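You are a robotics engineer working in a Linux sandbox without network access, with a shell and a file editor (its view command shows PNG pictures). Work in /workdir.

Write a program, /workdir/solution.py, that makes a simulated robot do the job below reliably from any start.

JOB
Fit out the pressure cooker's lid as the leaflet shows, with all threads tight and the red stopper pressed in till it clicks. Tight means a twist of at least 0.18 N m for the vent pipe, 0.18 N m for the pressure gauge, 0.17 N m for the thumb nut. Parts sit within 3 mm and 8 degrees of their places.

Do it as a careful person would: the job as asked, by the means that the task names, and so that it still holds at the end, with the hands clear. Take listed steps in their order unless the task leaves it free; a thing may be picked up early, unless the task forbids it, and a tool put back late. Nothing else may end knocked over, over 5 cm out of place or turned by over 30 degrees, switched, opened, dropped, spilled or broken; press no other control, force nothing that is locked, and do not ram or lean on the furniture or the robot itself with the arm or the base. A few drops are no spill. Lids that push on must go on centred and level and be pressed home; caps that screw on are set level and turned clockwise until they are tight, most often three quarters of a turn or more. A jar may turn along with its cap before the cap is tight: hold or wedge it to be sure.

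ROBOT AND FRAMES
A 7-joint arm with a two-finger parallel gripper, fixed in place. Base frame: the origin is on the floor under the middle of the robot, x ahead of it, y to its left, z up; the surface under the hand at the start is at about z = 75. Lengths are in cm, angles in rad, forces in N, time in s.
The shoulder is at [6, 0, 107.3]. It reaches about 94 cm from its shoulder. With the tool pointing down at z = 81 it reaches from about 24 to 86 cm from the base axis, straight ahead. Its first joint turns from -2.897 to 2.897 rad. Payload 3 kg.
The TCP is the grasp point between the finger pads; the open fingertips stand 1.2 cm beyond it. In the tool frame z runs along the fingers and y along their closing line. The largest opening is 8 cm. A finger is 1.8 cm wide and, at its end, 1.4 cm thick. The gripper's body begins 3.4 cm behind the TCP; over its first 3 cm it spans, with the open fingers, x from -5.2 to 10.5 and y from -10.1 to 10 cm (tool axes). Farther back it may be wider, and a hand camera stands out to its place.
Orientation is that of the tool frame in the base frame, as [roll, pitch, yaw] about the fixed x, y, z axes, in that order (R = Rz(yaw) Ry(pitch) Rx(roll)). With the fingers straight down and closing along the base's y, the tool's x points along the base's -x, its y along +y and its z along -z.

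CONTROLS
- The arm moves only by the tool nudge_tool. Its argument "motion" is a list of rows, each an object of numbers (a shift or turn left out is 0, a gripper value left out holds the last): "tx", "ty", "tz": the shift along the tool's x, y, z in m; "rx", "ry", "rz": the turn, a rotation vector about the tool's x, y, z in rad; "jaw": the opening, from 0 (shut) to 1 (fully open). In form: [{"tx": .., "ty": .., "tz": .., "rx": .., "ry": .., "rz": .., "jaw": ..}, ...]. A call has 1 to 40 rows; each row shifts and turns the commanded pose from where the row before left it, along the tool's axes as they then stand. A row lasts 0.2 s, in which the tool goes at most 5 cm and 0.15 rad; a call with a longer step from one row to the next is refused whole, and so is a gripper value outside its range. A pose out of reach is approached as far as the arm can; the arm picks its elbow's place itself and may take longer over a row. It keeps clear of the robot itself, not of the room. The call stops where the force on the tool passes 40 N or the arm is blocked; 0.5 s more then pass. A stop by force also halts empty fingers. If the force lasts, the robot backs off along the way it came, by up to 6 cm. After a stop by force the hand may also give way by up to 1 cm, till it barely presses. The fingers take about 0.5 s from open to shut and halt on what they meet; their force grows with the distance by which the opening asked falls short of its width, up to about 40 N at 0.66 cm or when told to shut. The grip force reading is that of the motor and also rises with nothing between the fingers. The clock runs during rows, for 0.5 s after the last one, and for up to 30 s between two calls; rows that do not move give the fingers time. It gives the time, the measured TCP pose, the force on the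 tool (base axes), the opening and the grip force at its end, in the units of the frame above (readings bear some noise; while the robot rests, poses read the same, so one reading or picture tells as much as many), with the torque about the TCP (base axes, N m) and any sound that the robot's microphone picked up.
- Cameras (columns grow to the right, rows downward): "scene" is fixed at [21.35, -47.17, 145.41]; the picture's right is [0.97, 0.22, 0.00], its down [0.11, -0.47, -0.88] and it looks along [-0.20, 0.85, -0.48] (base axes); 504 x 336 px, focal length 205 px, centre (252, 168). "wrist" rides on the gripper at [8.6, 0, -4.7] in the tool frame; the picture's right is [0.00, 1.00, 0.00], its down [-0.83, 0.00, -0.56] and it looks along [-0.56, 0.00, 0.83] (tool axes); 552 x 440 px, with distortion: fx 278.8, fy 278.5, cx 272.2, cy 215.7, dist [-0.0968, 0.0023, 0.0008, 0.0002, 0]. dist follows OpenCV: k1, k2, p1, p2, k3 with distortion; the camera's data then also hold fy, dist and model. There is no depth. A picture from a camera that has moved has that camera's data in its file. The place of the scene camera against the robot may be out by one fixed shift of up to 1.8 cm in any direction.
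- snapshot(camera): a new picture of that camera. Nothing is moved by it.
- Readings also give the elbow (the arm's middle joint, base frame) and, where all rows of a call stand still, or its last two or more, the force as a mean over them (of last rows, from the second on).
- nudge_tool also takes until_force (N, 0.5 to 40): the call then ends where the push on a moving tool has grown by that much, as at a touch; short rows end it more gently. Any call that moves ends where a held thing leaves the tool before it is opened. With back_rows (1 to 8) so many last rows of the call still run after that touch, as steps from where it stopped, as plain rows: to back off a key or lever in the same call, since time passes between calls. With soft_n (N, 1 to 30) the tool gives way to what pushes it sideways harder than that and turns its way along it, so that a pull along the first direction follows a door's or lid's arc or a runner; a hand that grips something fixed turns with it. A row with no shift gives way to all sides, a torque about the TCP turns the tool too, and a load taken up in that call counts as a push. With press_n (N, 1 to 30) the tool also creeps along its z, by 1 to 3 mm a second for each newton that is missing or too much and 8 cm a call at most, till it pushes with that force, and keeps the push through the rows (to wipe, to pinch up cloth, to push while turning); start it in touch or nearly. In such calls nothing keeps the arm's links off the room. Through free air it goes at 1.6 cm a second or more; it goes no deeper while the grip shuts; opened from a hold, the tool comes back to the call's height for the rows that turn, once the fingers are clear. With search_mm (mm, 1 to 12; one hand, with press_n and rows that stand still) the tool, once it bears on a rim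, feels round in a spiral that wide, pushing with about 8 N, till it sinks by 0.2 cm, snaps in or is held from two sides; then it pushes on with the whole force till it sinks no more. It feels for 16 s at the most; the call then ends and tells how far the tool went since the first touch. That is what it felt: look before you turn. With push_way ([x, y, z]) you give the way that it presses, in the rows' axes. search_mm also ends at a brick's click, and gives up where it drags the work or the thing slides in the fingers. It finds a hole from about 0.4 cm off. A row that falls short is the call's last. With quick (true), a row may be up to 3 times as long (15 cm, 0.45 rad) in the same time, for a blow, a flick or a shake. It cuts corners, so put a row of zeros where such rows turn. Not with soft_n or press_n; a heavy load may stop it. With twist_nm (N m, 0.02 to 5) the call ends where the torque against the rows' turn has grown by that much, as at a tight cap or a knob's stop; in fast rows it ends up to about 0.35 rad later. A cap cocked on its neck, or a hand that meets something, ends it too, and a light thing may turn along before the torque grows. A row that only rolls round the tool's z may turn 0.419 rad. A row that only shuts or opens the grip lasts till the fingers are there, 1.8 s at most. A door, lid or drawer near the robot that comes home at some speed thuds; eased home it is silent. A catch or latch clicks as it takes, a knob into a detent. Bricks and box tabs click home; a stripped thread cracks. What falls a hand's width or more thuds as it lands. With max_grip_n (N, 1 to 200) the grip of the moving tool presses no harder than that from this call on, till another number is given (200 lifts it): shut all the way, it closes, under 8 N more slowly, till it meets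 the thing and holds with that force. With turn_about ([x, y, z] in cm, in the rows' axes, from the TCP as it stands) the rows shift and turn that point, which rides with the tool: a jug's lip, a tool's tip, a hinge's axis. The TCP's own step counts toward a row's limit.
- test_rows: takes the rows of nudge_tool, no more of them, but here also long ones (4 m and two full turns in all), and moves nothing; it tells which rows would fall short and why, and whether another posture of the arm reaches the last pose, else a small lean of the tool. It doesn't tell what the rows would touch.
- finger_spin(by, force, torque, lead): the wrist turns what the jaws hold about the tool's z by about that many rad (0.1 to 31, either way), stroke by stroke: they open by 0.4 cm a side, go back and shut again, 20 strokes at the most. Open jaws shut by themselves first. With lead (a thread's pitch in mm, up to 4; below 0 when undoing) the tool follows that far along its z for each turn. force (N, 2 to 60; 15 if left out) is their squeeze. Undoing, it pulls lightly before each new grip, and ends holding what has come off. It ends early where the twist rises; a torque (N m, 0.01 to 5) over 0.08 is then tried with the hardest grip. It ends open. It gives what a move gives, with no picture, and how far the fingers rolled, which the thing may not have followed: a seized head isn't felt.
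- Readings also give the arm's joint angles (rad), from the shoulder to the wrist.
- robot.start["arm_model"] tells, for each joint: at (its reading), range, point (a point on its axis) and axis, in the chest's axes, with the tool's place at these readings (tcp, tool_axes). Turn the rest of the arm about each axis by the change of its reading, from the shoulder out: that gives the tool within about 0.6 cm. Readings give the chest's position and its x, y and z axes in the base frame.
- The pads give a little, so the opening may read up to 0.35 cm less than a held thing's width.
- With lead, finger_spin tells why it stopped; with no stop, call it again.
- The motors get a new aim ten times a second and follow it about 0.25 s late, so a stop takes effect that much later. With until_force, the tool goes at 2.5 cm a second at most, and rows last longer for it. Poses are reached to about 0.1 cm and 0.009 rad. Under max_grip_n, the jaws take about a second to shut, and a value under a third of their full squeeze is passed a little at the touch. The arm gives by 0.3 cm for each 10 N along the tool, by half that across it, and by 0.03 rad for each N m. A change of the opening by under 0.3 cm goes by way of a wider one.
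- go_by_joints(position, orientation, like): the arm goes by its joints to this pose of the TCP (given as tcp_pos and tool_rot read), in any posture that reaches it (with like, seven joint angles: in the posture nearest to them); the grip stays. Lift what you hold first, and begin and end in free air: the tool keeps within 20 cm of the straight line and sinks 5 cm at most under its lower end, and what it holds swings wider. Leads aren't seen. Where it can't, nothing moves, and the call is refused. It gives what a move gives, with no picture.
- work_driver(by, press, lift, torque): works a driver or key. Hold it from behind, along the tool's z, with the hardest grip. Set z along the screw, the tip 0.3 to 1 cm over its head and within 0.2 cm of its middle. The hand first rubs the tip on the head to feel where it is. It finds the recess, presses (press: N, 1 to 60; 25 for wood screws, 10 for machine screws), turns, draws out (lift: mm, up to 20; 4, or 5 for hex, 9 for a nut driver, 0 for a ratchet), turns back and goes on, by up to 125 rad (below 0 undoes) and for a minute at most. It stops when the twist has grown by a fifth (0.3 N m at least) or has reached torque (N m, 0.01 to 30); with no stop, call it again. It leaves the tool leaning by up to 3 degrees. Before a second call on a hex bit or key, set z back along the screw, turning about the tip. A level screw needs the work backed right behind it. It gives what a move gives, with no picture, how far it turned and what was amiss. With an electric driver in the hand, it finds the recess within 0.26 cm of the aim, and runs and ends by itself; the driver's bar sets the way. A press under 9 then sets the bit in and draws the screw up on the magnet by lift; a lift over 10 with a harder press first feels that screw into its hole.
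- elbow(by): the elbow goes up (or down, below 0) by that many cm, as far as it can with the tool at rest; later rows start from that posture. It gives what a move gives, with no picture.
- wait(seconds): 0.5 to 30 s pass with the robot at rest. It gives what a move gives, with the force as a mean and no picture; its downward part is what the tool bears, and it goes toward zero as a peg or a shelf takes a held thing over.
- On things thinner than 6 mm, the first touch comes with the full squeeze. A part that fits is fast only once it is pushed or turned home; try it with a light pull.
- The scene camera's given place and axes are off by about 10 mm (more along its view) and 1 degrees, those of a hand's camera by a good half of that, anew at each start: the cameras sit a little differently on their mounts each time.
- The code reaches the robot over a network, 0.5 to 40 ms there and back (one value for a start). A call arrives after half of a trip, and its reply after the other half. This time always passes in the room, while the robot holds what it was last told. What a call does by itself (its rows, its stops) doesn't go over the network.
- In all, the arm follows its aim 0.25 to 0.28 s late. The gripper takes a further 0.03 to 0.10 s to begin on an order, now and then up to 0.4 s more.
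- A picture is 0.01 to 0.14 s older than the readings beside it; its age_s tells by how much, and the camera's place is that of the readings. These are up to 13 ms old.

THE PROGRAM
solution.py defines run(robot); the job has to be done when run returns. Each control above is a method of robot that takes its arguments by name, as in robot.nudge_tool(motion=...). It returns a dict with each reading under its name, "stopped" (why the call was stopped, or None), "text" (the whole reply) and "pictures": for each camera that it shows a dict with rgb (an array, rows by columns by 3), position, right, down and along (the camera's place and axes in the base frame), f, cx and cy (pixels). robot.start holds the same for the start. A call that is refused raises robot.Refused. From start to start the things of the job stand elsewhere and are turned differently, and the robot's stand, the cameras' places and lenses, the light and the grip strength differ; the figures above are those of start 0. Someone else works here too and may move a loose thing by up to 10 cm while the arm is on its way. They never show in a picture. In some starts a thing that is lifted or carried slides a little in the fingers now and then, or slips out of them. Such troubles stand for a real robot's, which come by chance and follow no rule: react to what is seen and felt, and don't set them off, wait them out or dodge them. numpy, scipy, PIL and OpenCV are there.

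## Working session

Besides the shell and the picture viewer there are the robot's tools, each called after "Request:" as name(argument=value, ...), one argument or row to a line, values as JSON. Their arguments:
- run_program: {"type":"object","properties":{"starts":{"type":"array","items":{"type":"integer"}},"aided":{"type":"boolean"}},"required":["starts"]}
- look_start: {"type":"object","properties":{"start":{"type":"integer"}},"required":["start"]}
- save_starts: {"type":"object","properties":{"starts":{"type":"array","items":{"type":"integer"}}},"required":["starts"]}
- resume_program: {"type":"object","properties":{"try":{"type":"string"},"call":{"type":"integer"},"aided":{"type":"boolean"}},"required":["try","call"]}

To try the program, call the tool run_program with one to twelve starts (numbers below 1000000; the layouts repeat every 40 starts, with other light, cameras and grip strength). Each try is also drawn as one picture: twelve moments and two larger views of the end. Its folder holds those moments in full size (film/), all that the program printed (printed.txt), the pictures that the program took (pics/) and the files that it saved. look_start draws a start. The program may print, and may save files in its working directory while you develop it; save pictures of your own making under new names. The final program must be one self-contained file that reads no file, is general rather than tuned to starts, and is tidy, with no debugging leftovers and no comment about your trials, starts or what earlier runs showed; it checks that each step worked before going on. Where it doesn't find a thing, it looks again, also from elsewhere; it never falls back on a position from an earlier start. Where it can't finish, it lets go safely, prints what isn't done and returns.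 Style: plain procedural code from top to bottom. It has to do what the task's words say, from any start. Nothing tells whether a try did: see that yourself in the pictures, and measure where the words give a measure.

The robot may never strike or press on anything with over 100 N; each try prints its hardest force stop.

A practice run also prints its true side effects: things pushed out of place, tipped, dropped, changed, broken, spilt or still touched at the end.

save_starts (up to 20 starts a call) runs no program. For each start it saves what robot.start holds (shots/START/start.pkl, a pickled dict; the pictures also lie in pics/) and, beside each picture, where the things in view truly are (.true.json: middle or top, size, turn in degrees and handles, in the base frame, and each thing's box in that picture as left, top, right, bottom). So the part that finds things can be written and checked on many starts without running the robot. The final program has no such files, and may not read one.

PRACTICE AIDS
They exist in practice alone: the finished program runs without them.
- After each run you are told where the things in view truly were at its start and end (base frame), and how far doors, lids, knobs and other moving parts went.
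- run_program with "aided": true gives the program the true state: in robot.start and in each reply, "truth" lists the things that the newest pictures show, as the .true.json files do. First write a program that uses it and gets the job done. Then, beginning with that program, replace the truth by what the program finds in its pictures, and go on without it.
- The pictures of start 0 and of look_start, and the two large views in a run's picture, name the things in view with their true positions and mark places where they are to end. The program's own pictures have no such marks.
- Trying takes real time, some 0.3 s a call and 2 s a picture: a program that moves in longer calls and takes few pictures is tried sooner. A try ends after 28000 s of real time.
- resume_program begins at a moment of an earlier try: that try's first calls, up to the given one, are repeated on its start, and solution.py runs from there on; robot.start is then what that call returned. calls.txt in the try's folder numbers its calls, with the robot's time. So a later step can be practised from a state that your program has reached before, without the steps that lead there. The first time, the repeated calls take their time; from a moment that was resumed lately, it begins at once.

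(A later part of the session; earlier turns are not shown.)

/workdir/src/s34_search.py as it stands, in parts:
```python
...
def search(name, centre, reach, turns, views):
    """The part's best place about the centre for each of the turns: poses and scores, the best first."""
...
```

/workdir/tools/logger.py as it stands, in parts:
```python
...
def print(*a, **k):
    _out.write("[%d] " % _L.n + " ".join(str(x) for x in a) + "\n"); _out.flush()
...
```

```bash
cd /workdir && cat src/s50_plan.py
```

```text
# ---------------------------------------------------------------- planning

def box_points(box, gap):
    low, high = np.array(box, float)
    ticks = [np.linspace(a, b, int((b - a) / gap) + 2) for a, b in zip(low, high)]
    points = np.stack(np.meshgrid(*ticks), axis=-1).reshape(-1, 3)
    return points[np.any((points[:, :2] == low[:2]) | (points[:, :2] == high[:2]), axis=1) | (points[:, 2] == high[2])]


@functools.cache
def finger_points(opening):
    boxes = finger_boxes(opening)
    boxes[:2, 1, 2] = FINGER_TIP
    return np.vstack([box_points(box, 0.33 if i < 2 else 0.45) for i, box in enumerate(boxes)])


@functools.cache
def hand_points():
    axis = {"at": np.zeros(2), "half": np.zeros(2)}
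    return np.vstack([box_points(box, 1.3) for box in HAND_BOXES] + [ring_of(axis, *ring, 44) for ring in HAND_RINGS])


def gap_under(tools, points, heights):
    """For each pose of the tool, the least height of these points of it over the map."""
    gaps = [np.zeros(0)]
    for some in np.array_split(tools, len(tools) // 400 + 1):
        places = points @ some[:, :3, :3].transpose(0, 2, 1) + some[:, None, :3, 3]
        gaps.append((places[..., 2] - ground_at(heights, places)).min(axis=1))
    return np.concatenate(gaps)


def gap_under_arm(tools, heights):
    """The least height of the hand's body, the wrist and the forearm over the map, less what they should keep."""
    wrist, forearm, _, _ = posture(tools)
    balls = (wrist[:, None] - np.array([0, 8, 16])[:, None] * forearm[:, None])[:, :, None] + 4 * CROSS
    under_arm = (balls[..., 2] - ground_at(heights, balls)).min(axis=(1, 2))
    return np.minimum(gap_under(tools, hand_points(), heights) - 0.3, under_arm - ARM_RADIUS)


def obstacles(without=None):
    """The map of heights with all loose parts on it."""
    return heights_of([part for part in others(without) if part["seat"] is None], state["floor"])


def strain(tools):
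    """A cost for each pose of the tool that grows toward the arm's limits, and is endless beyond them."""
    _, _, roll, slack = posture(tools)
    cost = 0.12 * (roll + WRIST_MIDDLE) ** 2 + 0.5 * np.maximum(2.5 - slack, 0)
    return np.where((slack > 0.3) & (tools[..., 2, 2] < -0.55), cost, np.inf)


def room_for(tools, width, opening, maps):
    """How far over each pose the fingers must stay as they open and shut, and a cost for coming close to things."""
    fine, coarse = maps
    fingers = np.minimum(*(gap_under(tools, finger_points(span), fine) for span in (width, opening)))
    hand = gap_under_arm(tools, coarse)
    beside = gap_under(tools, finger_points(opening), coarse)
    crowding = np.clip(0.15 - beside, 0, 0.8) + 0.5 * np.clip(0.8 - hand, 0, 1)
    return np.maximum(np.maximum(FINGER_GAP - fingers, -hand), 0), crowding


def maps_of(heights):
    return widened(heights, 0.15), widened(heights, 0.75)


@functools.cache
def holds_of(name):
    """Ways to hold a part: its pose in the tool's frame, its width there, and a cost."""
    holds = []
    for height, half, width, across in PARTS[name]["grips"]:
        for lean in np.radians(np.arange(-180, 180, 7.5)):
            axes = turn([0, lean, 0]) @ DOWN @ turn([0, 0, across])
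            for aside in (0, -0.35, 0.35, -0.65, 0.65) if abs(lean) > 0.2 else (0,):
                for depth in (0.25, 0.45, 0.6, 0.75, 0.9, 1.0):
                    line = [aside, 0, depth] + np.outer(np.linspace(-half, half, 21), axes[:, 2])
                    covered = 2 * half * np.mean((np.abs(line[:, 0]) < 0.85) & (np.abs(line[:, 2] - 0.18) < 1))
                    cost = (max(1.2 - covered, 0) + 1.6 * aside ** 2 + 0.2 * abs(aside)
                            + 1.2 * abs(lean) + 0.6 * depth ** 2 + 0.1 * across)
                    if covered > 0.42:
                        holds.append((pose_of(axes, [aside, 0, depth] - height * axes[:, 2]), width, cost))
    return holds


def spins_of(name):
    """The turns about its own axis that leave a part the same."""
    count = 32 if PARTS[name]["round"] else 2
    return np.array([upright(np.zeros(3), yaw) for yaw in np.arange(count) * 2 * np.pi / count])


def tidied(name, pose):
    """The same part, stood straight if it nearly is; a round one with its y axis level."""
    middle, axis = middle_of(name, pose), pose[:3, 2]
    axes = turn_between(axis, np.sign(axis[2]) * UP) @ pose[:3, :3] if abs(axis[2]) > 0.997 else pose[:3, :3]
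    if PARTS[name]["round"]:
        level = unit(np.cross(UP, axes[:, 2] if abs(axis[2]) <= 0.997 else heading(bearing_of(middle))))
        axes = np.column_stack([np.cross(level, axes[:, 2]), level, axes[:, 2]])
    return pose_of(axes, middle - axes @ ball_of(SHAPES[name])[0])


def turned_over(name, pose):
    axes = pose[:3, :3] @ DOWN
    return pose_of(axes, middle_of(name, pose) - axes @ ball_of(SHAPES[name])[0])


def seat_of(part):
    return state["lid"] @ upright([*part["place"], PARTS[part["name"]]["seat"]])


def plan_strokes(part):
    """For a threaded part: the tool's pose, in the seat's frame, from which it can roll farthest, and that angle."""
    height, _, width, _ = PARTS[part["name"]]["grips"][0]
    place, step = outof(seat_of(part), max(height + STROKE_DEPTH, FINGER_TIP + STROKE_GAP / 2) * UP), 0.05
    rolls = np.arange(0.25 - WRIST_TRAVEL, WRIST_TRAVEL - 0.25, step) - WRIST_MIDDLE
    tools = np.array([hand_down(place, bearing_of(place) - roll) for roll in rolls])
    free = (room_for(tools, width, width + STROKE_GAP, maps_of(obstacles(part)))[0] == 0) & np.isfinite(strain(tools))
    free &= np.roll(free, 3) & np.roll(free, -3)
    count = round(LONGEST_STROKE / step)
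    spans = np.array([step * (np.cumprod(free[first:first + count]).sum() - 1) for first in range(len(rolls))])
    best = np.argmax(spans - 0.1 * np.abs(rolls + spans / 2 + WRIST_MIDDLE))
    debug("strokes", rolls[best], spans[best])  # DEV
    return np.linalg.inv(seat_of(part)) @ tools[best], max(spans[best], 0.5)


def plan_seat(part, held, width, maps, near=None):
    """The best pose of the tool with the part seated, how far over it the hand must stay, and the cost."""
    facts = PARTS[part["name"]]
    lean = np.arccos(np.clip(-held[2, 2], -1, 1))
    if lean > (0.1 if facts["twist"] else 1.2 if facts["round"] else 0.5):
        return None, 0.0, np.inf
    spins = spins_of(part["name"])
    if facts["twist"]:
        spins = upright(np.zeros(3), yaw_of(rolled(part["strokes"][0], 0.1)) + np.pi)[None]
    tools = seat_of(part) @ spins @ np.linalg.inv(held)
    short, crowding = room_for(tools, width, width + STROKE_GAP, maps)
    costs = np.where(short <= facts["fall"] + facts["thread"], strain(tools) + 0.5 * crowding + 1.5 * short, np.inf)
    if near is not None:
        costs += 0.3 * Rotation.from_matrix(near[:3, :3].T @ tools[:, :3, :3]).magnitude()
    return tools[costs.argmin()], short[costs.argmin()], costs.min()


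def set_downs(name, held, width):
    """Poses of the tool that put a held part on level ground at the origin, and their costs, the best first."""
    tools = np.array([pose_of(turn([0, lean, 0]) @ DOWN, np.zeros(3)) for lean in np.radians(np.arange(-50, 51, 2.5))])
    poses = tools @ held
    low = (np.vstack(pieces_of(SHAPES[name])) @ poses[:, 2, :3].T + poses[:, 2, 3]).min(axis=0)
    hand = np.minimum((finger_points(width) @ tools[:, 2, :3].T).min(axis=0) - FINGER_GAP,
                      (hand_points() @ tools[:, 2, :3].T).min(axis=0) - 0.4)
    drop = np.maximum(low - hand + 0.02, 0)
    tools[:, :3, 3] = -poses[:, :3, 3] * [1, 1, 0] + np.outer(drop - low, UP)
    costs = 4 * np.arccos(np.clip(poses[:, 2, 2], -1, 1)) + 3 * drop
    order = [i for i in np.argsort(costs) if drop[i] < 0.5]
    return tools[order], costs[order]


def neat_grasps(name, pose):
    """Grasps with the pads flat on a part's sides: the tool's poses, the hold, its width and its cost."""
    alike = [pose, turned_over(name, pose)] if PARTS[name]["flips"] and name != "thumb nut" else [pose]
    poses = np.concatenate([same @ spins_of(name) for same in alike])
    return [(poses @ np.linalg.inv(held), held, width, cost) for held, width, cost in holds_of(name)]


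def rough_grasps(name, pose):
    """Grasps from any side, good enough to fetch a part from where no neat one reaches."""
    corners, grasps = outof(pose, np.vstack(pieces_of(SHAPES[name]))), []
    bulk = outof(pose, [0, 0, PARTS[name]["grips"][0][0]])
    for yaw in np.arange(40) * np.pi / 20:
        across = heading(yaw + np.pi / 2)
        spans = (corners - bulk) @ across
        width, slant = round(np.ptp(spans), 1), abs(pose[:3, 2] @ across)
        middle = bulk + across * (spans.max() + spans.min()) / 2
        for lean in np.radians(np.arange(-55, 56, 5)) if width < WIDEST - 0.7 else ():
            axes = turn([0, 0, yaw]) @ turn([0, lean, 0]) @ DOWN
            for aside, depth in itertools.product((0, -0.35, 0.35, -0.65, 0.65), (0.55, 0.8, 1.0)):
                tool = pose_of(axes, middle - axes @ [aside, 0, depth])
                cost = 4 * slant * np.sqrt(1 - slant ** 2) + slant + 0.5 * abs(lean) + 2 * abs(aside) + depth
                grasps.append((tool[None], np.linalg.inv(tool) @ pose, width, cost))
    return grasps


def best_grasp(part, grasps, neat):
    """Of these grasps, the best to take the part straight to its seat, or else to set it down most upright."""
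    maps, with_part = maps_of(obstacles(part)), maps_of(obstacles())
    best, limit = None, np.inf
    for tools, held, width, cost in sorted(grasps, key=lambda grasp: grasp[3]):
        if cost > limit:
            break
        costs = cost + strain(tools)
        for failed in part["tried"]:
            costs += 1.5 * (np.einsum("nij,ij->n", tools[:, :3, :3], failed[:3, :3]) > 2.8)
        tools, costs = tools[costs < limit], costs[costs < limit]
        for margin, extra in ((1.4, 0), (0.8, 0.6), (2.4, 0.8)) if len(tools) else ():
            opening = min(width + margin, WIDEST)
            short, crowding = room_for(tools, width, opening, maps)
            clear = (short == 0) & (room_for(tools, opening, opening, with_part)[0] == 0)
            totals = np.where(clear, costs + crowding + extra, np.inf)
            if totals.min() < limit:
                direct = plan_seat(part, held, width, maps)[2] if neat else np.inf
                onward = min([direct, *(REGRASP_COST + set_downs(part["name"], held, width)[1])]) if neat else 0
                if totals.min() + onward < limit:
                    limit = totals.min() + onward
                    best = {"tool": tools[totals.argmin()], "held": held, "width": width, "opening": opening,
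                            "neat": neat, "direct": onward == direct}
                break
    return best


def plan_grasp(part):
    name, pose = part["name"], tidied(part["name"], part["pose"])
    return best_grasp(part, neat_grasps(name, pose), True) or best_grasp(part, rough_grasps(name, pose), False)


def strain_of_regrasp(poses):
    """For parts that will fall on their sides: how hard it is to take them up again, leaning toward their tops."""
    tops = np.arctan2(poses[:, 1, 2], poses[:, 0, 2])
    lying = np.array([upright(pose[:3, 3], top) for pose, top in zip(poses, tops)])
    return np.minimum(strain(lying @ pose_of(turn([0, 0.8, 0]) @ DOWN, UP)), 3)


def plan_set_down(part, held, width):
    """The pose of the tool that puts the held part down, as upright as can be, on a clear and level spot."""
    name, heights = part["name"], obstacles(part)
    maps = maps_of(heights)
    uneven = [widened(heights, reach) + widened(-heights, reach) > 0.1 for reach in (1.5, 3)]
    spots = grid_about(state["lid"][:3, 3], 50, 2)
    spots[:, 2] = ground_at(heights, spots)
    inset = np.array([cv2.pointPolygonTest(state["top"], spot[:2].tolist(), True) for spot in spots])
    spots = spots[(inset > 4) & (spots[:, 2] < state["table"] + 1) & ~ground_at(uneven[0], spots)]
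    spots = spots[[abs(range_of(spot) - 55) < 19 for spot in spots]]
    places = np.array([upright(spot, yaw) for spot in spots for yaw in np.arange(16) * np.pi / 8]).reshape(-1, 4, 4)
    way = 0.015 * np.linalg.norm(places[:, :2, 3] - state["tool"][:2, 3], axis=1)
    best, limit = None, np.inf
    for tool, cost in zip(*set_downs(name, held, width)):
        if cost + 0.7 > limit:
            break
        base = outof(tool @ held, skin_of(name)[::40]) @ places[:, :3, :3].transpose(0, 2, 1) + places[:, None, :3, 3]
        near, far = (ground_at(mask, base).mean(axis=1) for mask in uneven)
        tools = places @ tool
        costs = np.where(near == 0, cost + strain(tools) + way + 2 * far, np.inf)
        if tilt_of(tool @ held) > 0.45:
            costs += strain_of_regrasp(tools @ held)
        order = np.argsort(costs)[:min(400, np.count_nonzero(costs < limit))]
        short, crowding = room_for(tools[order], width, min(width + 1.4, WIDEST), maps)
        costs = np.where(short == 0, costs[order] + crowding, np.inf)
        if len(costs) and costs.min() < limit:
            best, limit = tools[order[costs.argmin()]], costs.min()
    return best


def lifts_for(tools, opening):
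    """How far each pose of the tool must be raised to pass well over everything, with what it holds."""
    grip = state["grip"]
    heights = np.maximum(widened(obstacles(grip and grip["part"]), 1.2), state["table"] + CLUTTER)
    points = np.vstack([finger_points(round(span, 1)) for span in (opening, state["opening"])])
    if grip:
        points = np.vstack([points, outof(grip["held"], skin_of(grip["part"]["name"])[::15])])
    return np.maximum(np.maximum(1.3 - gap_under(tools, points, heights), 0.8 - gap_under_arm(tools, heights)), 0)


def route_to(goal, opening):
    """Poses that lead to the goal through free air: those straight up, and those across and straight down."""
    line = np.array([state["aim"], *line_of(state["aim"], goal, 3.0)])
    apart = np.abs(np.subtract.outer(*[np.arange(len(line))] * 2))
    lifts = np.max(lifts_for(line, opening) - 1.6 * np.maximum(apart - 1, 0), axis=1).clip(0)
    up, down = (np.linspace(0, lift, int(np.ceil(lift / 2.5)) + 1) for lift in lifts[[0, -1]])
    return ([raised(line[0], lift) for lift in up[1:]],
            [raised(pose, lift) for pose, lift in zip(line, lifts)] + [raised(goal, lift) for lift in down[::-1]])
```

```bash
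cd /workdir && python - <<'E'
import json,re,numpy as np
for run in ['033_start217','033_start213','033_start215','033_start216']:
    L=[json.loads(l) for l in open(f'runs/{run}/log.jsonl')]
    notes=open(f'runs/{run}/notes.txt').read().split('\n')
    ns=[int(re.match(r'\[(\d+)\]',l).group(1)) for l in notes if 'YAW' in l]
    print(run)
    for n in ns:
        l=[x for x in L if x['n']==n][0]
        prev=[x for x in L if x['n']==n-1][0]
        nxt=[x for x in L if x['n']==n+1]
        p=np.array(json.loads(re.search(r'tcp_pos: (\[.*?\])',prev['text']).group(1)))
        T=[t for t in l['truth'] if t['name'] in('thumb nut','vent pipe','pressure gauge') and np.hypot(*(np.array(t['centre'][:2])-p[:2]))<1.5]
        lid=[t for t in l['truth'] if t['name']=='cooker lid'][0]
        h=[t for t in l['truth'] if t['name']=='lid handle']
        if T: print(n,T[0]['name'],T[0]['centre'],T[0]['yaw'],T[0]['tilt'],'tool',p,'off',np.round(p[:2]-T[0]['centre'][:2],2),'lid',lid['centre'],lid['yaw'],'handle',h and (h[0]['centre'],h[0]['yaw'],h[0]['tilt']))
E
```

```text
033_start217
152 vent pipe [49.1, 48.7, 81.7] 22.0 0 tool [49.1  48.78 81.43] off [0.   0.08] lid [49.1, 40.3, 78.4] -47.0 handle ([80.1, 22.1, 78.3], 150.0, 0)
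191 vent pipe [49.1, 48.8, 81.7] 5.0 0 tool [49.12 48.71 81.36] off [ 0.02 -0.09] lid [49.1, 40.3, 78.4] -47.0 handle ([80.1, 22.1, 78.3], 150.0, 0)
230 vent pipe [49.1, 48.7, 81.7] 2.0 0 tool [49.17 48.74 81.33] off [0.07 0.04] lid [49.1, 40.2, 78.4] -47.0 handle ([80.1, 22.1, 78.3], 150.0, 0)
269 vent pipe [49.1, 48.7, 81.7] 0.0 0 tool [49.08 48.77 81.43] off [-0.02  0.07] lid [49.1, 40.2, 78.4] -47.0 handle ([80.1, 22.1, 78.3], 150.0, 0)
308 vent pipe [49.1, 48.7, 81.7] -1.0 0 tool [49.22 48.74 81.41] off [0.12 0.04] lid [49.1, 40.3, 78.4] -47.0 handle ([80.1, 22.1, 78.3], 150.0, 0)
348 vent pipe [49.1, 48.7, 81.7] -2.0 0 tool [49.21 48.77 84.53] off [0.11 0.07] lid [49.1, 40.3, 78.4] -47.0 handle ([80.1, 22.1, 78.3], 150.0, 0)
397 pressure gauge [57.6, 39.7, 81.5] -97.0 0 tool [57.61 39.7  82.94] off [0.01 0.  ] lid [49.1, 40.3, 78.4] -47.0 handle ([80.1, 22.1, 78.3], 150.0, 0)
409 pressure gauge [57.6, 39.7, 81.5] -109.0 0 tool [57.65 39.69 85.99] off [ 0.05 -0.01] lid [49.1, 40.2, 78.4] -47.0 handle ([80.1, 22.1, 78.3], 150.0, 0)
617 thumb nut [44.1, 44.1, 81.2] -111.0 0 tool [44.22 44.19 82.05] off [0.12 0.09] lid [49.1, 40.3, 78.4] -47.0 handle ([48.3, 39.7, 82.1], 133.0, 0)
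653 thumb nut [44.1, 44.1, 81.2] -147.0 0 tool [44.16 44.14 82.13] off [0.06 0.04] lid [49.1, 40.3, 78.4] -47.0 handle ([48.3, 39.7, 82.1], 133.0, 0)
689 thumb nut [44.0, 44.1, 81.2] -154.0 0 tool [44.09 44.2  82.16] off [0.09 0.1 ] lid [49.0, 40.3, 78.4] -47.0 handle ([48.2, 39.7, 82.1], 133.0, 0)
725 thumb nut [43.9, 44.2, 81.2] -158.0 0 tool [44.21 44.04 82.17] off [ 0.31 -0.16] lid [48.9, 40.3, 78.4] -47.0 handle ([48.1, 39.7, 82.1], 133.0, 0)
761 thumb nut [43.5, 44.6, 81.2] -164.0 0 tool [44.06 44.06 82.43] off [ 0.56 -0.54] lid [48.4, 40.7, 78.4] -47.0 handle ([47.6, 40.1, 82.1], 132.0, 0)
853 thumb nut [51.9, 34.6, 81.2] -104.0 0 tool [51.95 34.6  82.15] off [0.05 0.  ] lid [48.2, 39.7, 78.4] -45.0 handle ([47.5, 39.0, 82.1], 134.0, 0)
889 thumb nut [51.9, 34.6, 81.2] -118.0 0 tool [51.88 34.58 82.11] off [-0.02 -0.02] lid [48.2, 39.7, 78.4] -45.0 handle ([47.5, 39.0, 82.1], 134.0, 0)
925 thumb nut [51.9, 34.6, 81.2] -120.0 0 tool [51.89 34.7  82.09] off [-0.01  0.1 ] lid [48.2, 39.7, 78.4] -45.0 handle ([47.5, 39.0, 82.1], 134.0, 0)
961 thumb nut [51.9, 34.6, 81.2] -122.0 0 tool [51.92 34.58 82.14] off [ 0.02 -0.02] lid [48.3, 39.7, 78.4] -45.0 handle ([47.5, 39.0, 82.1], 134.0, 0)
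997 thumb nut [51.9, 34.6, 81.2] -124.0 0 tool [51.92 34.55 82.1 ] off [ 0.02 -0.05] lid [48.3, 39.7, 78.4] -45.0 handle ([47.5, 39.0, 82.1], 134.0, 0)
1034 thumb nut [51.9, 34.6, 81.2] -125.0 0 tool [51.8  34.72 85.19] off [-0.1   0.12] lid [48.2, 39.7, 78.4] -45.0 handle ([47.5, 39.0, 82.1], 134.0, 0)
1101 thumb nut [43.2, 43.4, 81.2] -157.0 0 tool [43.23 43.43 82.1 ] off [0.03 0.03] lid [48.2, 39.7, 78.4] -45.0 handle ([47.5, 39.0, 82.1], 134.0, 0)
1137 thumb nut [43.2, 43.4, 81.2] -157.0 0 tool [43.16 43.53 82.11] off [-0.04  0.13] lid [48.2, 39.7, 78.4] -45.0 handle ([47.5, 39.0, 82.1], 134.0, 0)
1173 thumb nut [43.2, 43.4, 81.2] -157.0 0 tool [43.17 43.37 82.11] off [-0.03 -0.03] lid [48.2, 39.7, 78.4] -45.0 handle ([47.5, 39.1, 82.1], 134.0, 0)
1209 thumb nut [43.2, 43.4, 81.2] -157.0 0 tool [43.15 43.41 82.12] off [-0.05  0.01] lid [48.2, 39.7, 78.4] -45.0 handle ([47.5, 39.0, 82.1], 134.0, 0)
1245 thumb nut [43.2, 43.4, 81.2] -157.0 0 tool [43.17 43.5  82.08] off [-0.03  0.1 ] lid [48.2, 39.7, 78.4] -45.0 handle ([47.5, 39.0, 82.1], 134.0, 0)
1282 thumb nut [43.2, 43.4, 81.2] -157.0 0 tool [43.14 43.53 85.15] off [-0.06  0.13] lid [48.2, 39.7, 78.4] -45.0 handle ([47.5, 39.0, 82.1], 134.0, 0)
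1295 thumb nut [51.9, 34.6, 81.2] -125.0 0 tool [51.83 34.65 82.12] off [-0.07  0.05] lid [48.2, 39.7, 78.4] -45.0 handle ([47.5, 39.1, 82.1], 134.0, 0)
1331 thumb nut [51.9, 34.6, 81.2] -126.0 0 tool [51.98 34.64 82.15] off [0.08 0.04] lid [48.2, 39.7, 78.4] -45.0 handle ([47.5, 39.1, 82.1], 134.0, 0)
1367 thumb nut [51.9, 34.6, 81.2] -128.0 0 tool [51.89 34.56 82.08] off [-0.01 -0.04] lid [48.2, 39.7, 78.4] -45.0 handle ([47.5, 39.1, 82.1], 134.0, 0)
1403 thumb nut [51.9, 34.6, 81.2] -129.0 0 tool [51.81 34.64 82.06] off [-0.09  0.04] lid [48.2, 39.7, 78.4] -46.0 handle ([47.5, 39.0, 82.1], 134.0, 0)
1439 thumb nut [51.9, 34.6, 81.2] -130.0 0 tool [51.87 34.62 82.18] off [-0.03  0.02] lid [48.2, 39.7, 78.4] -46.0 handle ([47.5, 39.0, 82.1], 134.0, 0)
1476 thumb nut [51.9, 34.6, 81.2] -131.0 0 tool [51.82 34.65 85.16] off [-0.08  0.05] lid [48.2, 39.7, 78.4] -46.0 handle ([47.5, 39.0, 82.1], 134.0, 0)
033_start213
150 vent pipe [51.5, 38.5, 81.7] -5.0 0 tool [51.58 38.55 81.4 ] off [0.08 0.05] lid [51.9, 30.0, 78.4] -45.0 handle ([81.1, 12.4, 78.3], 137.0, 0)
189 vent pipe [51.5, 38.5, 81.7] -9.0 0 tool [51.59 38.52 81.35] off [0.09 0.02] lid [51.9, 30.0, 78.4] -45.0 handle ([81.1, 12.4, 78.3], 137.0, 0)
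228 vent pipe [51.5, 38.5, 81.7] -11.0 0 tool [51.67 38.51 81.35] off [0.17 0.01] lid [51.9, 30.0, 78.4] -45.0 handle ([81.1, 12.4, 78.3], 137.0, 0)
267 vent pipe [51.5, 38.5, 81.7] -13.0 0 tool [51.6  38.54 81.34] off [0.1  0.04] lid [51.9, 30.0, 78.4] -45.0 handle ([81.1, 12.4, 78.3], 137.0, 0)
306 vent pipe [51.5, 38.5, 81.7] -14.0 0 tool [51.58 38.44 81.31] off [ 0.08 -0.06] lid [51.9, 30.0, 78.4] -45.0 handle ([81.1, 12.4, 78.3], 137.0, 0)
346 vent pipe [51.5, 38.5, 81.7] -15.0 0 tool [51.7  38.55 84.37] off [0.2  0.05] lid [51.9, 30.0, 78.4] -45.0 handle ([81.1, 12.4, 78.3], 137.0, 0)
395 pressure gauge [60.4, 29.8, 81.5] -109.0 0 tool [60.29 29.78 82.96] off [-0.11 -0.02] lid [51.9, 30.0, 78.4] -45.0 handle ([81.1, 12.4, 78.3], 137.0, 0)
409 pressure gauge [60.4, 29.8, 81.5] -122.0 0 tool [60.39 29.8  86.05] off [-0.01  0.  ] lid [51.9, 30.0, 78.4] -45.0 handle ([81.1, 12.4, 78.3], 137.0, 0)
637 thumb nut [46.6, 33.5, 81.2] -79.0 0 tool [46.68 33.63 82.13] off [0.08 0.13] lid [51.7, 29.9, 78.4] -44.0 handle ([51.0, 29.3, 82.1], 136.0, 0)
673 thumb nut [46.6, 33.6, 81.2] -105.0 0 tool [46.72 33.59 82.15] off [ 0.12 -0.01] lid [51.7, 30.0, 78.4] -44.0 handle ([51.0, 29.3, 82.1], 136.0, 0)
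709 thumb nut [46.6, 33.6, 81.2] -111.0 0 tool [46.68 33.53 82.12] off [ 0.08 -0.07] lid [51.7, 30.0, 78.4] -44.0 handle ([51.0, 29.3, 82.1], 136.0, 0)
745 thumb nut [46.5, 33.6, 81.2] -114.0 0 tool [46.71 33.65 82.05] off [0.21 0.05] lid [51.6, 30.0, 78.4] -44.0 handle ([50.9, 29.3, 82.1], 136.0, 0)
781 thumb nut [46.3, 33.7, 81.2] -117.0 0 tool [46.66 33.58 82.08] off [ 0.36 -0.12] lid [51.5, 30.0, 78.4] -44.0 handle ([50.7, 29.4, 82.1], 136.0, 0)
818 thumb nut [46.0, 34.1, 81.2] -120.0 0 tool [46.57 33.54 82.46] off [ 0.57 -0.56] lid [51.1, 30.4, 78.4] -45.0 handle ([50.4, 29.8, 82.1], 135.0, 0)
1060 thumb nut [54.8, 25.2, 81.2] -79.0 0 tool [54.83 25.2  82.12] off [0.03 0.  ] lid [51.1, 30.3, 78.4] -46.0 handle ([50.4, 29.7, 82.1], 135.0, 0)
1096 thumb nut [54.8, 25.2, 81.2] -90.0 0 tool [54.67 25.25 82.1 ] off [-0.13  0.05] lid [51.1, 30.3, 78.4] -46.0 handle ([50.4, 29.7, 82.1], 135.0, 0)
1132 thumb nut [54.8, 25.2, 81.2] -91.0 0 tool [54.69 25.19 82.1 ] off [-0.11 -0.01] lid [51.1, 30.3, 78.4] -46.0 handle ([50.4, 29.7, 82.1], 135.0, 0)
1168 thumb nut [54.8, 25.2, 81.2] -92.0 0 tool [54.79 25.25 82.06] off [-0.01  0.05] lid [51.1, 30.3, 78.4] -46.0 handle ([50.4, 29.7, 82.1], 135.0, 0)
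1204 thumb nut [54.8, 25.2, 81.2] -93.0 0 tool [54.77 25.25 82.13] off [-0.03  0.05] lid [51.1, 30.3, 78.4] -46.0 handle ([50.4, 29.7, 82.1], 135.0, 0)
1241 thumb nut [54.8, 25.2, 81.2] -94.0 0 tool [54.82 25.23 85.17] off [0.02 0.03] lid [51.1, 30.3, 78.4] -46.0 handle ([50.4, 29.7, 82.1], 135.0, 0)
1322 thumb nut [46.1, 34.0, 81.2] -114.0 0 tool [46.02 34.04 82.17] off [-0.08  0.04] lid [51.1, 30.3, 78.4] -46.0 handle ([50.4, 29.7, 82.1], 135.0, 0)
1358 thumb nut [46.1, 34.0, 81.2] -114.0 0 tool [46.05 34.   82.06] off [-0.05  0.  ] lid [51.1, 30.3, 78.4] -46.0 handle ([50.4, 29.7, 82.1], 135.0, 0)
1394 thumb nut [46.1, 34.0, 81.2] -114.0 0 tool [46.   33.97 82.02] off [-0.1  -0.03] lid [51.1, 30.3, 78.4] -46.0 handle ([50.4, 29.7, 82.1], 135.0, 0)
1430 thumb nut [46.1, 34.0, 81.2] -114.0 0 tool [46.02 34.02 82.08] off [-0.08  0.02] lid [51.1, 30.3, 78.4] -46.0 handle ([50.4, 29.6, 82.1], 135.0, 0)
1466 thumb nut [46.0, 34.0, 81.2] -114.0 0 tool [46.07 34.02 82.2 ] off [0.07 0.02] lid [51.1, 30.3, 78.4] -46.0 handle ([50.3, 29.6, 82.1], 135.0, 0)
1503 thumb nut [46.0, 34.0, 81.2] -114.0 0 tool [46.03 34.03 85.13] off [0.03 0.03] lid [51.1, 30.3, 78.4] -46.0 handle ([50.3, 29.6, 82.1], 135.0, 0)
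1515 thumb nut [54.7, 25.1, 81.2] -94.0 0 tool [54.72 25.13 82.13] off [0.02 0.03] lid [51.1, 30.3, 78.4] -46.0 handle ([50.3, 29.6, 82.1], 135.0, 0)
1551 thumb nut [54.7, 25.1, 81.2] -95.0 0 tool [54.76 25.17 82.08] off [0.06 0.07] lid [51.1, 30.3, 78.4] -46.0 handle ([50.3, 29.6, 82.1], 135.0, 0)
1587 thumb nut [54.7, 25.1, 81.2] -96.0 0 tool [54.69 25.07 82.1 ] off [-0.01 -0.03] lid [51.1, 30.3, 78.4] -46.0 handle ([50.3, 29.6, 82.1], 135.0, 0)
1623 thumb nut [54.7, 25.1, 81.2] -97.0 0 tool [54.79 25.16 82.04] off [0.09 0.06] lid [51.1, 30.2, 78.4] -46.0 handle ([50.3, 29.6, 82.1], 135.0, 0)
1659 thumb nut [54.7, 25.1, 81.2] -97.0 0 tool [54.75 25.14 82.15] off [0.05 0.04] lid [51.1, 30.2, 78.4] -46.0 handle ([50.3, 29.6, 82.1], 135.0, 0)
1696 thumb nut [54.7, 25.1, 81.2] -98.0 0 tool [54.66 25.15 85.14] off [-0.04  0.05] lid [51.1, 30.2, 78.4] -46.0 handle ([50.3, 29.6, 82.1], 135.0, 0)
033_start215
171 vent pipe [44.6, 45.6, 81.7] 114.0 0 tool [44.68 45.64 81.44] off [0.08 0.04] lid [44.9, 37.2, 78.4] -45.0 handle ([76.1, 15.5, 78.3], 127.0, 0)
210 vent pipe [44.6, 45.6, 81.7] 105.0 0 tool [44.69 45.53 81.52] off [ 0.09 -0.07] lid [44.9, 37.1, 78.4] -45.0 handle ([76.1, 15.5, 78.3], 127.0, 0)
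249 vent pipe [44.6, 45.6, 81.7] 103.0 0 tool [44.66 45.59 81.44] off [ 0.06 -0.01] lid [44.9, 37.1, 78.4] -45.0 handle ([76.1, 15.5, 78.3], 127.0, 0)
288 vent pipe [44.6, 45.6, 81.7] 101.0 0 tool [44.61 45.52 81.43] off [ 0.01 -0.08] lid [44.9, 37.1, 78.4] -45.0 handle ([76.1, 15.5, 78.3], 127.0, 0)
327 vent pipe [44.6, 45.6, 81.7] 100.0 0 tool [44.65 45.63 81.43] off [0.05 0.03] lid [44.9, 37.1, 78.4] -45.0 handle ([76.1, 15.5, 78.3], 127.0, 0)
367 vent pipe [44.6, 45.6, 81.7] 99.0 0 tool [44.68 45.58 84.47] off [ 0.08 -0.02] lid [44.9, 37.1, 78.4] -45.0 handle ([76.1, 15.5, 78.3], 127.0, 0)
438 pressure gauge [53.4, 36.8, 81.5] -143.0 0 tool [53.38 36.81 83.06] off [-0.02  0.01] lid [44.9, 37.1, 78.4] -45.0 handle ([76.1, 15.5, 78.3], 127.0, 0)
452 pressure gauge [53.4, 36.8, 81.5] -157.0 0 tool [53.4  36.78 86.05] off [ 0.   -0.02] lid [44.9, 37.1, 78.4] -45.0 handle ([76.1, 15.5, 78.3], 127.0, 0)
668 thumb nut [39.8, 40.8, 81.2] -7.0 0 tool [39.84 40.87 82.13] off [0.04 0.07] lid [44.9, 37.1, 78.4] -45.0 handle ([44.2, 36.5, 82.1], 135.0, 0)
705 thumb nut [39.7, 40.8, 81.2] -31.0 0 tool [39.89 40.81 82.18] off [0.19 0.01] lid [44.8, 37.1, 78.4] -45.0 handle ([44.2, 36.5, 82.1], 135.0, 0)
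742 thumb nut [39.7, 40.8, 81.2] -36.0 0 tool [39.9  40.78 82.22] off [ 0.2  -0.02] lid [44.8, 37.1, 78.4] -45.0 handle ([44.1, 36.5, 82.1], 135.0, 0)
779 thumb nut [39.7, 40.8, 81.2] -44.0 0 tool [39.93 40.7  82.11] off [ 0.23 -0.1 ] lid [44.8, 37.1, 78.4] -45.0 handle ([44.1, 36.5, 82.1], 135.0, 0)
816 thumb nut [39.6, 40.9, 81.2] -48.0 0 tool [39.88 40.83 82.16] off [ 0.28 -0.07] lid [44.7, 37.2, 78.4] -45.0 handle ([44.0, 36.6, 82.1], 135.0, 0)
854 thumb nut [39.4, 41.2, 81.2] -48.0 0 tool [39.88 40.84 85.19] off [ 0.48 -0.36] lid [44.4, 37.5, 78.4] -45.0 handle ([43.7, 36.8, 82.1], 135.0, 0)
937 thumb nut [48.1, 32.3, 81.2] -47.0 0 tool [48.14 32.38 82.09] off [0.04 0.08] lid [44.5, 37.4, 78.4] -46.0 handle ([43.8, 36.8, 82.1], 135.0, 0)
974 thumb nut [48.1, 32.3, 81.2] -48.0 0 tool [48.04 32.3  82.14] off [-0.06  0.  ] lid [44.5, 37.4, 78.4] -46.0 handle ([43.8, 36.8, 82.1], 135.0, 0)
1011 thumb nut [48.1, 32.3, 81.2] -49.0 0 tool [48.03 32.33 82.17] off [-0.07  0.03] lid [44.5, 37.4, 78.4] -46.0 handle ([43.8, 36.8, 82.1], 135.0, 0)
1048 thumb nut [48.1, 32.3, 81.2] -50.0 0 tool [48.09 32.41 82.12] off [-0.01  0.11] lid [44.5, 37.4, 78.4] -46.0 handle ([43.8, 36.8, 82.1], 135.0, 0)
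1085 thumb nut [48.1, 32.3, 81.2] -50.0 0 tool [48.05 32.39 82.13] off [-0.05  0.09] lid [44.5, 37.5, 78.4] -46.0 handle ([43.8, 36.8, 82.1], 135.0, 0)
1123 thumb nut [48.1, 32.3, 81.2] -51.0 0 tool [48.08 32.41 85.21] off [-0.02  0.11] lid [44.5, 37.5, 78.4] -46.0 handle ([43.8, 36.8, 82.1], 135.0, 0)
1191 thumb nut [39.4, 41.2, 81.2] -46.0 0 tool [39.47 41.18 82.19] off [ 0.07 -0.02] lid [44.5, 37.5, 78.4] -46.0 handle ([43.8, 36.8, 82.1], 135.0, 0)
1228 thumb nut [39.4, 41.2, 81.2] -46.0 0 tool [39.49 41.23 82.13] off [0.09 0.03] lid [44.5, 37.5, 78.4] -46.0 handle ([43.8, 36.8, 82.1], 135.0, 0)
1265 thumb nut [39.4, 41.2, 81.2] -46.0 0 tool [39.45 41.18 82.12] off [ 0.05 -0.02] lid [44.5, 37.5, 78.4] -46.0 handle ([43.8, 36.8, 82.1], 135.0, 0)
1302 thumb nut [39.4, 41.2, 81.2] -46.0 0 tool [39.5  41.24 82.15] off [0.1  0.04] lid [44.5, 37.5, 78.4] -46.0 handle ([43.8, 36.8, 82.1], 135.0, 0)
1339 thumb nut [39.4, 41.2, 81.2] -46.0 0 tool [39.45 41.23 82.16] off [0.05 0.03] lid [44.5, 37.5, 78.4] -46.0 handle ([43.8, 36.8, 82.1], 135.0, 0)
1377 thumb nut [39.4, 41.2, 81.2] -46.0 0 tool [39.57 41.17 85.21] off [ 0.17 -0.03] lid [44.5, 37.5, 78.4] -46.0 handle ([43.8, 36.8, 82.1], 135.0, 0)
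1389 thumb nut [48.1, 32.3, 81.2] -51.0 0 tool [48.16 32.44 82.09] off [0.06 0.14] lid [44.5, 37.5, 78.4] -46.0 handle ([43.8, 36.8, 82.1], 135.0, 0)
1426 thumb nut [48.1, 32.3, 81.2] -52.0 0 tool [48.18 32.39 82.14] off [0.08 0.09] lid [44.5, 37.5, 78.4] -46.0 handle ([43.8, 36.8, 82.1], 135.0, 0)
1463 thumb nut [48.1, 32.3, 81.2] -53.0 0 tool [48.1  32.48 82.15] off [0.   0.18] lid [44.5, 37.5, 78.4] -46.0 handle ([43.8, 36.8, 82.1], 135.0, 0)
1500 thumb nut [48.1, 32.4, 81.2] -53.0 0 tool [48.09 32.38 82.13] off [-0.01 -0.02] lid [44.5, 37.5, 78.4] -46.0 handle ([43.8, 36.8, 82.1], 135.0, 0)
1537 thumb nut [48.1, 32.4, 81.2] -54.0 0 tool [48.14 32.41 82.16] off [0.04 0.01] lid [44.5, 37.5, 78.4] -46.0 handle ([43.8, 36.8, 82.1], 135.0, 0)
1575 thumb nut [48.1, 32.4, 81.2] -54.0 0 tool [48.15 32.4  85.16] off [0.05 0.  ] lid [44.5, 37.5, 78.4] -46.0 handle ([43.8, 36.8, 82.1], 135.0, 0)
033_start216
240 vent pipe [68.7, 1.8, 81.7] 141.0 0 tool [68.81  1.68 81.3 ] off [ 0.11 -0.12] lid [63.1, -4.5, 78.4] -88.0 handle ([45.6, -37.7, 77.5], -91.0, 0)
279 vent pipe [68.8, 1.8, 81.7] 118.0 0 tool [68.74  1.85 81.29] off [-0.06  0.05] lid [63.1, -4.5, 78.4] -88.0 handle ([45.6, -37.7, 77.5], -91.0, 0)
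318 vent pipe [68.8, 1.8, 81.7] 114.0 0 tool [68.78  1.82 81.26] off [-0.02  0.02] lid [63.1, -4.5, 78.4] -88.0 handle ([45.6, -37.7, 77.5], -91.0, 0)
357 vent pipe [68.7, 1.8, 81.7] 112.0 0 tool [68.81  1.88 81.28] off [0.11 0.08] lid [63.1, -4.5, 78.4] -88.0 handle ([45.6, -37.7, 77.5], -91.0, 0)
397 vent pipe [68.8, 1.8, 81.7] 110.0 0 tool [68.71  1.79 84.32] off [-0.09 -0.01] lid [63.1, -4.5, 78.4] -88.0 handle ([45.6, -37.7, 77.5], -91.0, 0)
409 vent pipe [68.8, 1.9, 81.7] 110.0 0 tool [68.71  1.91 81.34] off [-0.09  0.01] lid [63.1, -4.5, 78.4] -88.0 handle ([45.6, -37.7, 77.5], -91.0, 0)
420 vent pipe [68.8, 1.9, 81.7] 110.0 0 tool [68.7   1.95 84.3 ] off [-0.1   0.05] lid [63.1, -4.5, 78.4] -88.0 handle ([45.6, -37.7, 77.5], -91.0, 0)
469 pressure gauge [69.1, -10.5, 81.5] -32.0 0 tool [ 69.05 -10.44  82.9 ] off [-0.05  0.06] lid [63.1, -4.5, 78.4] -88.0 handle ([45.6, -37.7, 77.5], -91.0, 0)
480 pressure gauge [69.0, -10.6, 81.5] -43.0 0 tool [ 69.11 -10.47  86.02] off [0.11 0.13] lid [63.1, -4.5, 78.4] -89.0 handle ([45.6, -37.7, 77.5], -91.0, 0)
690 thumb nut [61.9, 1.7, 81.2] 14.0 0 tool [61.88  1.69 82.02] off [-0.02 -0.01] lid [63.0, -4.5, 78.4] -88.0 handle ([62.1, -4.4, 82.1], -88.0, 0)
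726 thumb nut [61.8, 1.7, 81.2] -37.0 0 tool [61.91  1.78 82.04] off [0.11 0.08] lid [63.0, -4.4, 78.4] -88.0 handle ([62.1, -4.4, 82.1], -88.0, 0)
762 thumb nut [61.8, 2.1, 81.2] -51.0 0 tool [61.86  1.7  82.05] off [ 0.06 -0.4 ] lid [62.9, -4.1, 78.4] -89.0 handle ([62.0, -4.1, 82.1], -89.0, 0)
781 thumb nut [61.7, 2.2, 81.2] -54.0 0 tool [61.87  1.64 85.08] off [ 0.17 -0.56] lid [62.8, -4.0, 78.4] -89.0 handle ([61.8, -3.9, 82.1], -89.0, 0)
899 thumb nut [61.9, -10.2, 81.2] -171.0 0 tool [ 61.87 -10.17  82.06] off [-0.03  0.03] lid [62.8, -4.0, 78.4] -89.0 handle ([61.8, -3.9, 82.1], -89.0, 0)
916 thumb nut [61.9, -10.2, 81.2] 173.0 0 tool [ 61.92 -10.12  85.05] off [0.02 0.08] lid [62.8, -4.0, 78.4] -89.0 handle ([61.8, -3.9, 82.1], -89.0, 0)
980 thumb nut [61.7, 2.2, 81.2] -54.0 0 tool [61.62  2.3  82.07] off [-0.08  0.1 ] lid [62.8, -4.0, 78.4] -89.0 handle ([61.8, -3.9, 82.1], -89.0, 0)
999 thumb nut [61.7, 2.2, 81.2] -54.0 0 tool [61.59  2.26 84.98] off [-0.11  0.06] lid [62.8, -4.0, 78.4] -89.0 handle ([61.8, -3.9, 82.1], -89.0, 0)
1011 thumb nut [61.8, -10.2, 81.2] 173.0 0 tool [ 61.81 -10.09  82.06] off [0.01 0.11] lid [62.8, -4.0, 78.4] -89.0 handle ([61.8, -3.9, 82.1], -89.0, 0)
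1030 thumb nut [61.8, -10.2, 81.2] 173.0 0 tool [ 61.88 -10.19  85.04] off [0.08 0.01] lid [62.8, -4.0, 78.4] -89.0 handle ([61.8, -3.9, 82.1], -89.0, 0)
```

```bash
cd /workdir && cat src/s60_look.py; grep -h "tightened" runs/033_start213/notes.txt | cut -c1-80 | head -40
```

```text
# ---------------------------------------------------------------- going and looking

def travel(robot, goal, opening=None):
    """Take the tool to the goal through free air; tells whether it got there with what it holds."""
    grip = state["grip"]
    for _ in range(3):
        up, onward = route_to(goal, opening or state["opening"])
        follow(robot, up + onward, opening, len(up))
        if state["grip"] is not grip:
            return False
        raise_elbow(robot)
        if close_to(state["tool"], goal, 0.6, 0.04):
            return True
        debug("fell short", goal[:3, 3], state["tool"][:3, 3], np.round(posture(goal)[2:], 2))  # DEV
        trim_aim()
    return False


def look_from(robot, tools):
    """Pictures from these poses of the tool, each raised as far as the things below call for."""
    views, tools = [], np.array([within_reach(tool) for tool in tools])
    for tool, lift in zip(tools, lifts_for(tools, state["opening"] if state["grip"] else WIDEST)):
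        travel(robot, within_reach(raised(tool, lift)), None if state["grip"] else WIDEST)
        views.append(look(robot))
    return views


def look_round(robot, place, height, count=3):
    """Pictures of a place from several sides, with the tool so far from it."""
    rolls = np.arange(-1.4, 3.1, 0.2)
    tools = np.array([hover(place, bearing_of(place) + roll, height) for roll in rolls])
    costs = 0.3 * lifts_for(tools, WIDEST) + np.minimum(strain(tools), 5)
    away = np.abs(rolls + posture(state["aim"])[2])
    rounds = [np.arange(count)[::way] * 6 + first for first in range(len(rolls) - 6 * (count - 1)) for way in (1, -1)]
    return look_from(robot, tools[min(rounds, key=lambda picks: costs[picks].sum() + 0.4 * away[picks[0]])])


def survey(robot, swing=0.0):
    """Pictures that cover the table on both sides of the lid."""
    ahead = bearing_of(state["lid"][:3, 3])
    bearings = [(ahead + np.radians(angle + swing), distance) for angle, distance in TABLE_VIEWS]
    return look_from(robot, [aim_camera(around(bearing, distance, state["table"]), bearing, 38, np.radians(70))
                             for bearing, distance in bearings])


def look_wide(robot, place, distance, rolls):
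    """Pictures of the surroundings of a place, from so far off and from these sides."""
    return look_from(robot, [aim_camera(place, bearing_of(place) + roll, distance, np.radians(68)) for roll in rolls])


def views_of_lid(robot):
    middle = state["lid"][:3, 3] + 0.7 * UP
    return look_from(robot, [aim_camera(middle, bearing_of(middle) + roll, distance, np.radians(slope))
                             for roll, distance, slope in LID_VIEWS])


def light_on(lid, views):
    """The colour of the light, as the lid's bare metal shows it."""
    colours = np.vstack([laid_out(view, level_grid(lid[:3, 3], 12, 0.5))[0].reshape(-1, 3) for view in views])
    colours = colours[(colours.min(axis=1) > 30) & (colours.max(axis=1) < 235)]
    return np.median(colours / colours[:, 1:2], axis=0)


def measure_lid(robot, view):
    """Find the lid, and use it to learn the camera's true seat, the light's colour and the table's height."""
    ahead = bearing_of(state["tool"][:3, 3])
    for swing in (0, 0.6, -0.6, 0.2, 1.2, -1.2, -0.2):
        lid, support = spot_lid(view)
        if support > LID_SEEN:
            state["lid"] = lid
            map_floor()
            views = views_of_lid(robot)
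            lid, support = calibrate(lid, views)
            debug("calibrated", support, lid[:3, 3], np.degrees(yaw_of(lid)))  # DEV
            if support > LID_SEEN:
                state.update(lid=lid, table=lid[2, 3] - LID_HEIGHT, doubt=0.25, white=light_on(lid, views))
                map_floor()
                return views
            state["mount"] = np.eye(4)
        move(robot, aim_camera(around(ahead + swing, 54, state["table"]), ahead + swing, 42, np.radians(70)))
        view = look(robot)
    return None


def find_lid_again(robot):
    """Look for a lid that is no longer where it was."""
    for _ in range(3):
        middle = state["lid"][:3, 3]
        views = look_wide(robot, middle, 34, (-0.4, 0.6, 1.6))
        lid, support = max((spot_lid(view) for view in views), key=lambda item: item[1])
        lid[2, 3] = middle[2]
        lid, _ = fit(LID_DISH, lid, views, [2, 2, 1e-3, 1e-4, 1e-4, 1e-4], (8, 6, 4, 3))
        if support > 0.3:
            state["lid"] = turn_lid(lid[:3, 3], views, fittings())
            if follow_lid(views):
                return True
    return False


def take_stock(robot, lid_views):
    """Find the boards, the leaflet and the parts."""
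    views = survey(robot)
    state["stands"] = find_stands(views)
    map_floor()
    known = [outof(state["lid"], np.vstack(pieces_of(LID_DISH)))]
    known += [outof(stand["pose"], np.vstack(pieces_of(BOARD)))
              for stand in state["stands"] if stand["name"] != "leaflet"]
    for part in sorted(state["parts"], key=lambda part: list(PARTS).index(part["name"])):
        part["pose"], worth = find_part(part, lid_views + views, state["lid"][:3, 3], 62)
        debug("found", part["name"], worth, part["pose"] is not None and middle_of(part["name"], part["pose"]))  # DEV
        if worth > SURE:
            known.append(part["pose"][None, :3, 3])
    state["top"] = cv2.convexHull(np.vstack(known)[:, :2].astype(np.float32))


def right_way_round(nut, pose, views):
    """A nut's pose with the countersunk face as its foot; on its side, where that does not show, as it lay before."""
    if abs(pose[2, 2]) < 0.6:
        return pose if pose[:3, 2] @ nut["pose"][:3, 2] > 0 else turned_over(nut["name"], pose)
    pose = pose if pose[2, 2] > 0 else turned_over(nut["name"], pose)
    plain, sunk = (fit([hole(radius, 1.4)], pose, views, [0.03, 0.03, 0.01, 1e-3, 1e-3, 1e-3], (2, 2))[1]
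                   for radius in (NUT_BORE, NUT_COUNTERSINK))
    debug("nut face", plain, sunk)  # DEV
    return pose if plain > sunk else turned_over(nut["name"], pose)


def locate(robot, part):
    """Measure a part's pose from close by; where it is gone, search round there and then the whole table."""
    on_guide = part["pose"] is not None and np.hypot(*into(seat_of(part), part["pose"][:3, 3])[:2]) < 0.6
    if on_guide and inspect(robot, part) is not None:
        return True
    name, swings, bar, rejected = part["name"], [0, 9, -9], FOUND, []
    for _ in range(10):
        if part["pose"] is None:
            if not swings:
                break
            views, bar = survey(robot, swings.pop(0)), bar - 0.03
            state["stands"] = find_stands(views)
            map_floor()
            rejected = [(place, worth) for place, worth in rejected if worth < bar]
            part["pose"], worth = find_part(part, views, state["lid"][:3, 3], 62, [place for place, _ in rejected])
            debug("surveyed for", name, worth)  # DEV
            if part["pose"] is None:
                continue
        place, resting = middle_of(name, part["pose"]), afloat(name, part["pose"]) < 0.8
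        if not resting:
            place[2] = min(place[2], ground_at(state["floor"], place) + ball_of(SHAPES[name])[0][2] + 0.3)
        views = look_round(robot, place, 9.5 if PARTS[name]["round"] else 12)
        pose, worth = recognise(name, place, 2.0, views, [part["pose"]] if resting else [])
        debug("close", name, worth, middle_of(name, pose), np.degrees(tilt_of(pose)))  # DEV
        if worth > bar and not taken(part, pose):
            part["pose"] = right_way_round(part, pose, views) if name == "thumb nut" else pose
            return True
        rejected.append((place, 0.0 if taken(part, pose) else worth))
        wider = look_wide(robot, place, 30, (1.6, 0.6, -0.4))
        part["pose"], worth = find_part(part, wider + views, place, 24, [place for place, _ in rejected])
        debug("nearby", name, worth)  # DEV
        if worth < bar:
            part["pose"] = None
    return False


def held_as_seen(grip, view):
    """The held part's pose in the tool's frame, put right where the view shows that it has slid."""
    name, tool = grip["part"]["name"], view["tool"]
    view = {key: value for key, value in view.items() if key not in ("held", "free")}
    kept, support = fit(SHAPES[name], tool @ grip["held"], [view], [0.02, 0.02, 0.02, 1e-3, 1e-3, 1e-3], (3, 2),
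                        axes=tool[:3, :3])
    slides = [pose_of(turn([0, lean, 0]), [aside, 0, along])
              for lean, aside, along in itertools.product((0, -0.25, 0.25), (0, -0.3, 0.3), (0, 0.35, 0.7))]
    fits = [fit(SHAPES[name], tool @ slide @ grip["held"], [view], [0.3, 0.02, 0.3, 1e-3, 0.2, 1e-3], (6, 4, 3, 2, 2),
                axes=tool[:3, :3]) for slide in slides]
    slid, better = max(((pose, worth - 0.25 * np.linalg.norm(middle_of(name, pose) - middle_of(name, kept)))
                        for pose, worth in fits), key=lambda item: item[1])
    _d = np.linalg.inv(tool) @ slid  # DEV
    debug("held", name, support, better, _d[:3, 3] - grip["held"][:3, 3], np.degrees(cv2.Rodrigues(_d[:3, :3] @ grip["held"][:3, :3].T)[0].ravel()))  # DEV
    return np.linalg.inv(tool) @ slid if better > support + 0.08 else grip["held"]


def seated(offset):
    if offset is None:
        return False
    return np.hypot(*offset[:2, 3]) < 0.27 and abs(offset[2, 3]) < 0.25 and tilt_of(offset) < 0.12


def offset_on_seat(part, views):
    """A part's pose in its seat's frame, or None if the views do not show it there."""
    name, facts, seat = part["name"], PARTS[part["name"]], seat_of(part)
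    behind = [(LID_DISH + fittings(part), state["lid"])]
    fits = [fit(SHAPES[name], raised(seat, height), views, [0.3, 0.3, 0.5, 0.1, 0.1, 0.05], blockers=behind)
            for height in np.arange(0, facts["mouth"] - facts["seat"] + 0.2, 0.3)]
    pose, support = max(fits, key=lambda item: item[1])
    offset = np.linalg.inv(seat) @ pose
    debug("inspect", name, support, offset[:3, 3], np.degrees(tilt_of(offset)), np.degrees(yaw_of(offset)))  # DEV
    return offset if support > FOUND and np.hypot(*offset[:2, 3]) < 0.5 else None


def inspect(robot, part):
    """Look for a part on its seat, twice if it does not seem home; gives its pose in the seat's frame, or None."""
    name, offset = part["name"], None
    for count, height in ((2, 8), (4, 7)):
        views = look_round(robot, middle_of(name, seat_of(part)), height if PARTS[name]["round"] else height + 3, count)
        if follow_lid(views, [(SHAPES[name], seat_of(part))]) or find_lid_again(robot):
            offset = offset_on_seat(part, views)
        part["pose"] = seat_of(part) if offset is None else seat_of(part) @ offset
        if seated(offset):
            break
    return offset
[187] tightened 36 0.14 0.2 1.53 4.6
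[226] tightened 36 0.14 0.2 1.86 4.19
[265] tightened 36 0.14 0.21 1.56 4.26
[304] tightened 36 0.14 0.19 1.34 4.43
[343] tightened 36 0.14 0.2 1.24 4.68
[406] tightened 10 0.28 0.4 1.11 3.18
[671] tightened 33 0.09 0.16 2.39 6.39
[707] tightened 33 0.07 0.2 3.0 7.18
[743] tightened 33 0.06 0.16 3.29 6.96
[779] tightened 33 0.08 0.18 3.93 7.24
[815] tightened 33 0.13 0.3 4.65 9.82
[1094] tightened 33 0.12 0.22 1.0 2.6
[1130] tightened 33 0.09 0.21 0.68 1.8
[1166] tightened 33 0.08 0.23 0.82 3.16
[1202] tightened 33 0.09 0.21 1.78 4.33
[1238] tightened 33 0.09 0.22 1.52 4.63
[1356] tightened 33 0.11 0.23 0.79 2.79
[1392] tightened 33 0.1 0.22 0.86 3.52
[1428] tightened 33 0.1 0.23 1.12 3.56
[1464] tightened 33 0.09 0.21 0.93 2.71
[1500] tightened 33 0.11 0.25 1.13 4.3
[1549] tightened 33 0.07 0.21 0.83 3.35
[1585] tightened 33 0.09 0.27 0.85 2.8
[1621] tightened 33 0.09 0.25 0.72 3.24
[1657] tightened 33 0.09 0.22 1.08 3.76
[1693] tightened 33 0.09 0.23 0.95 2.63
```

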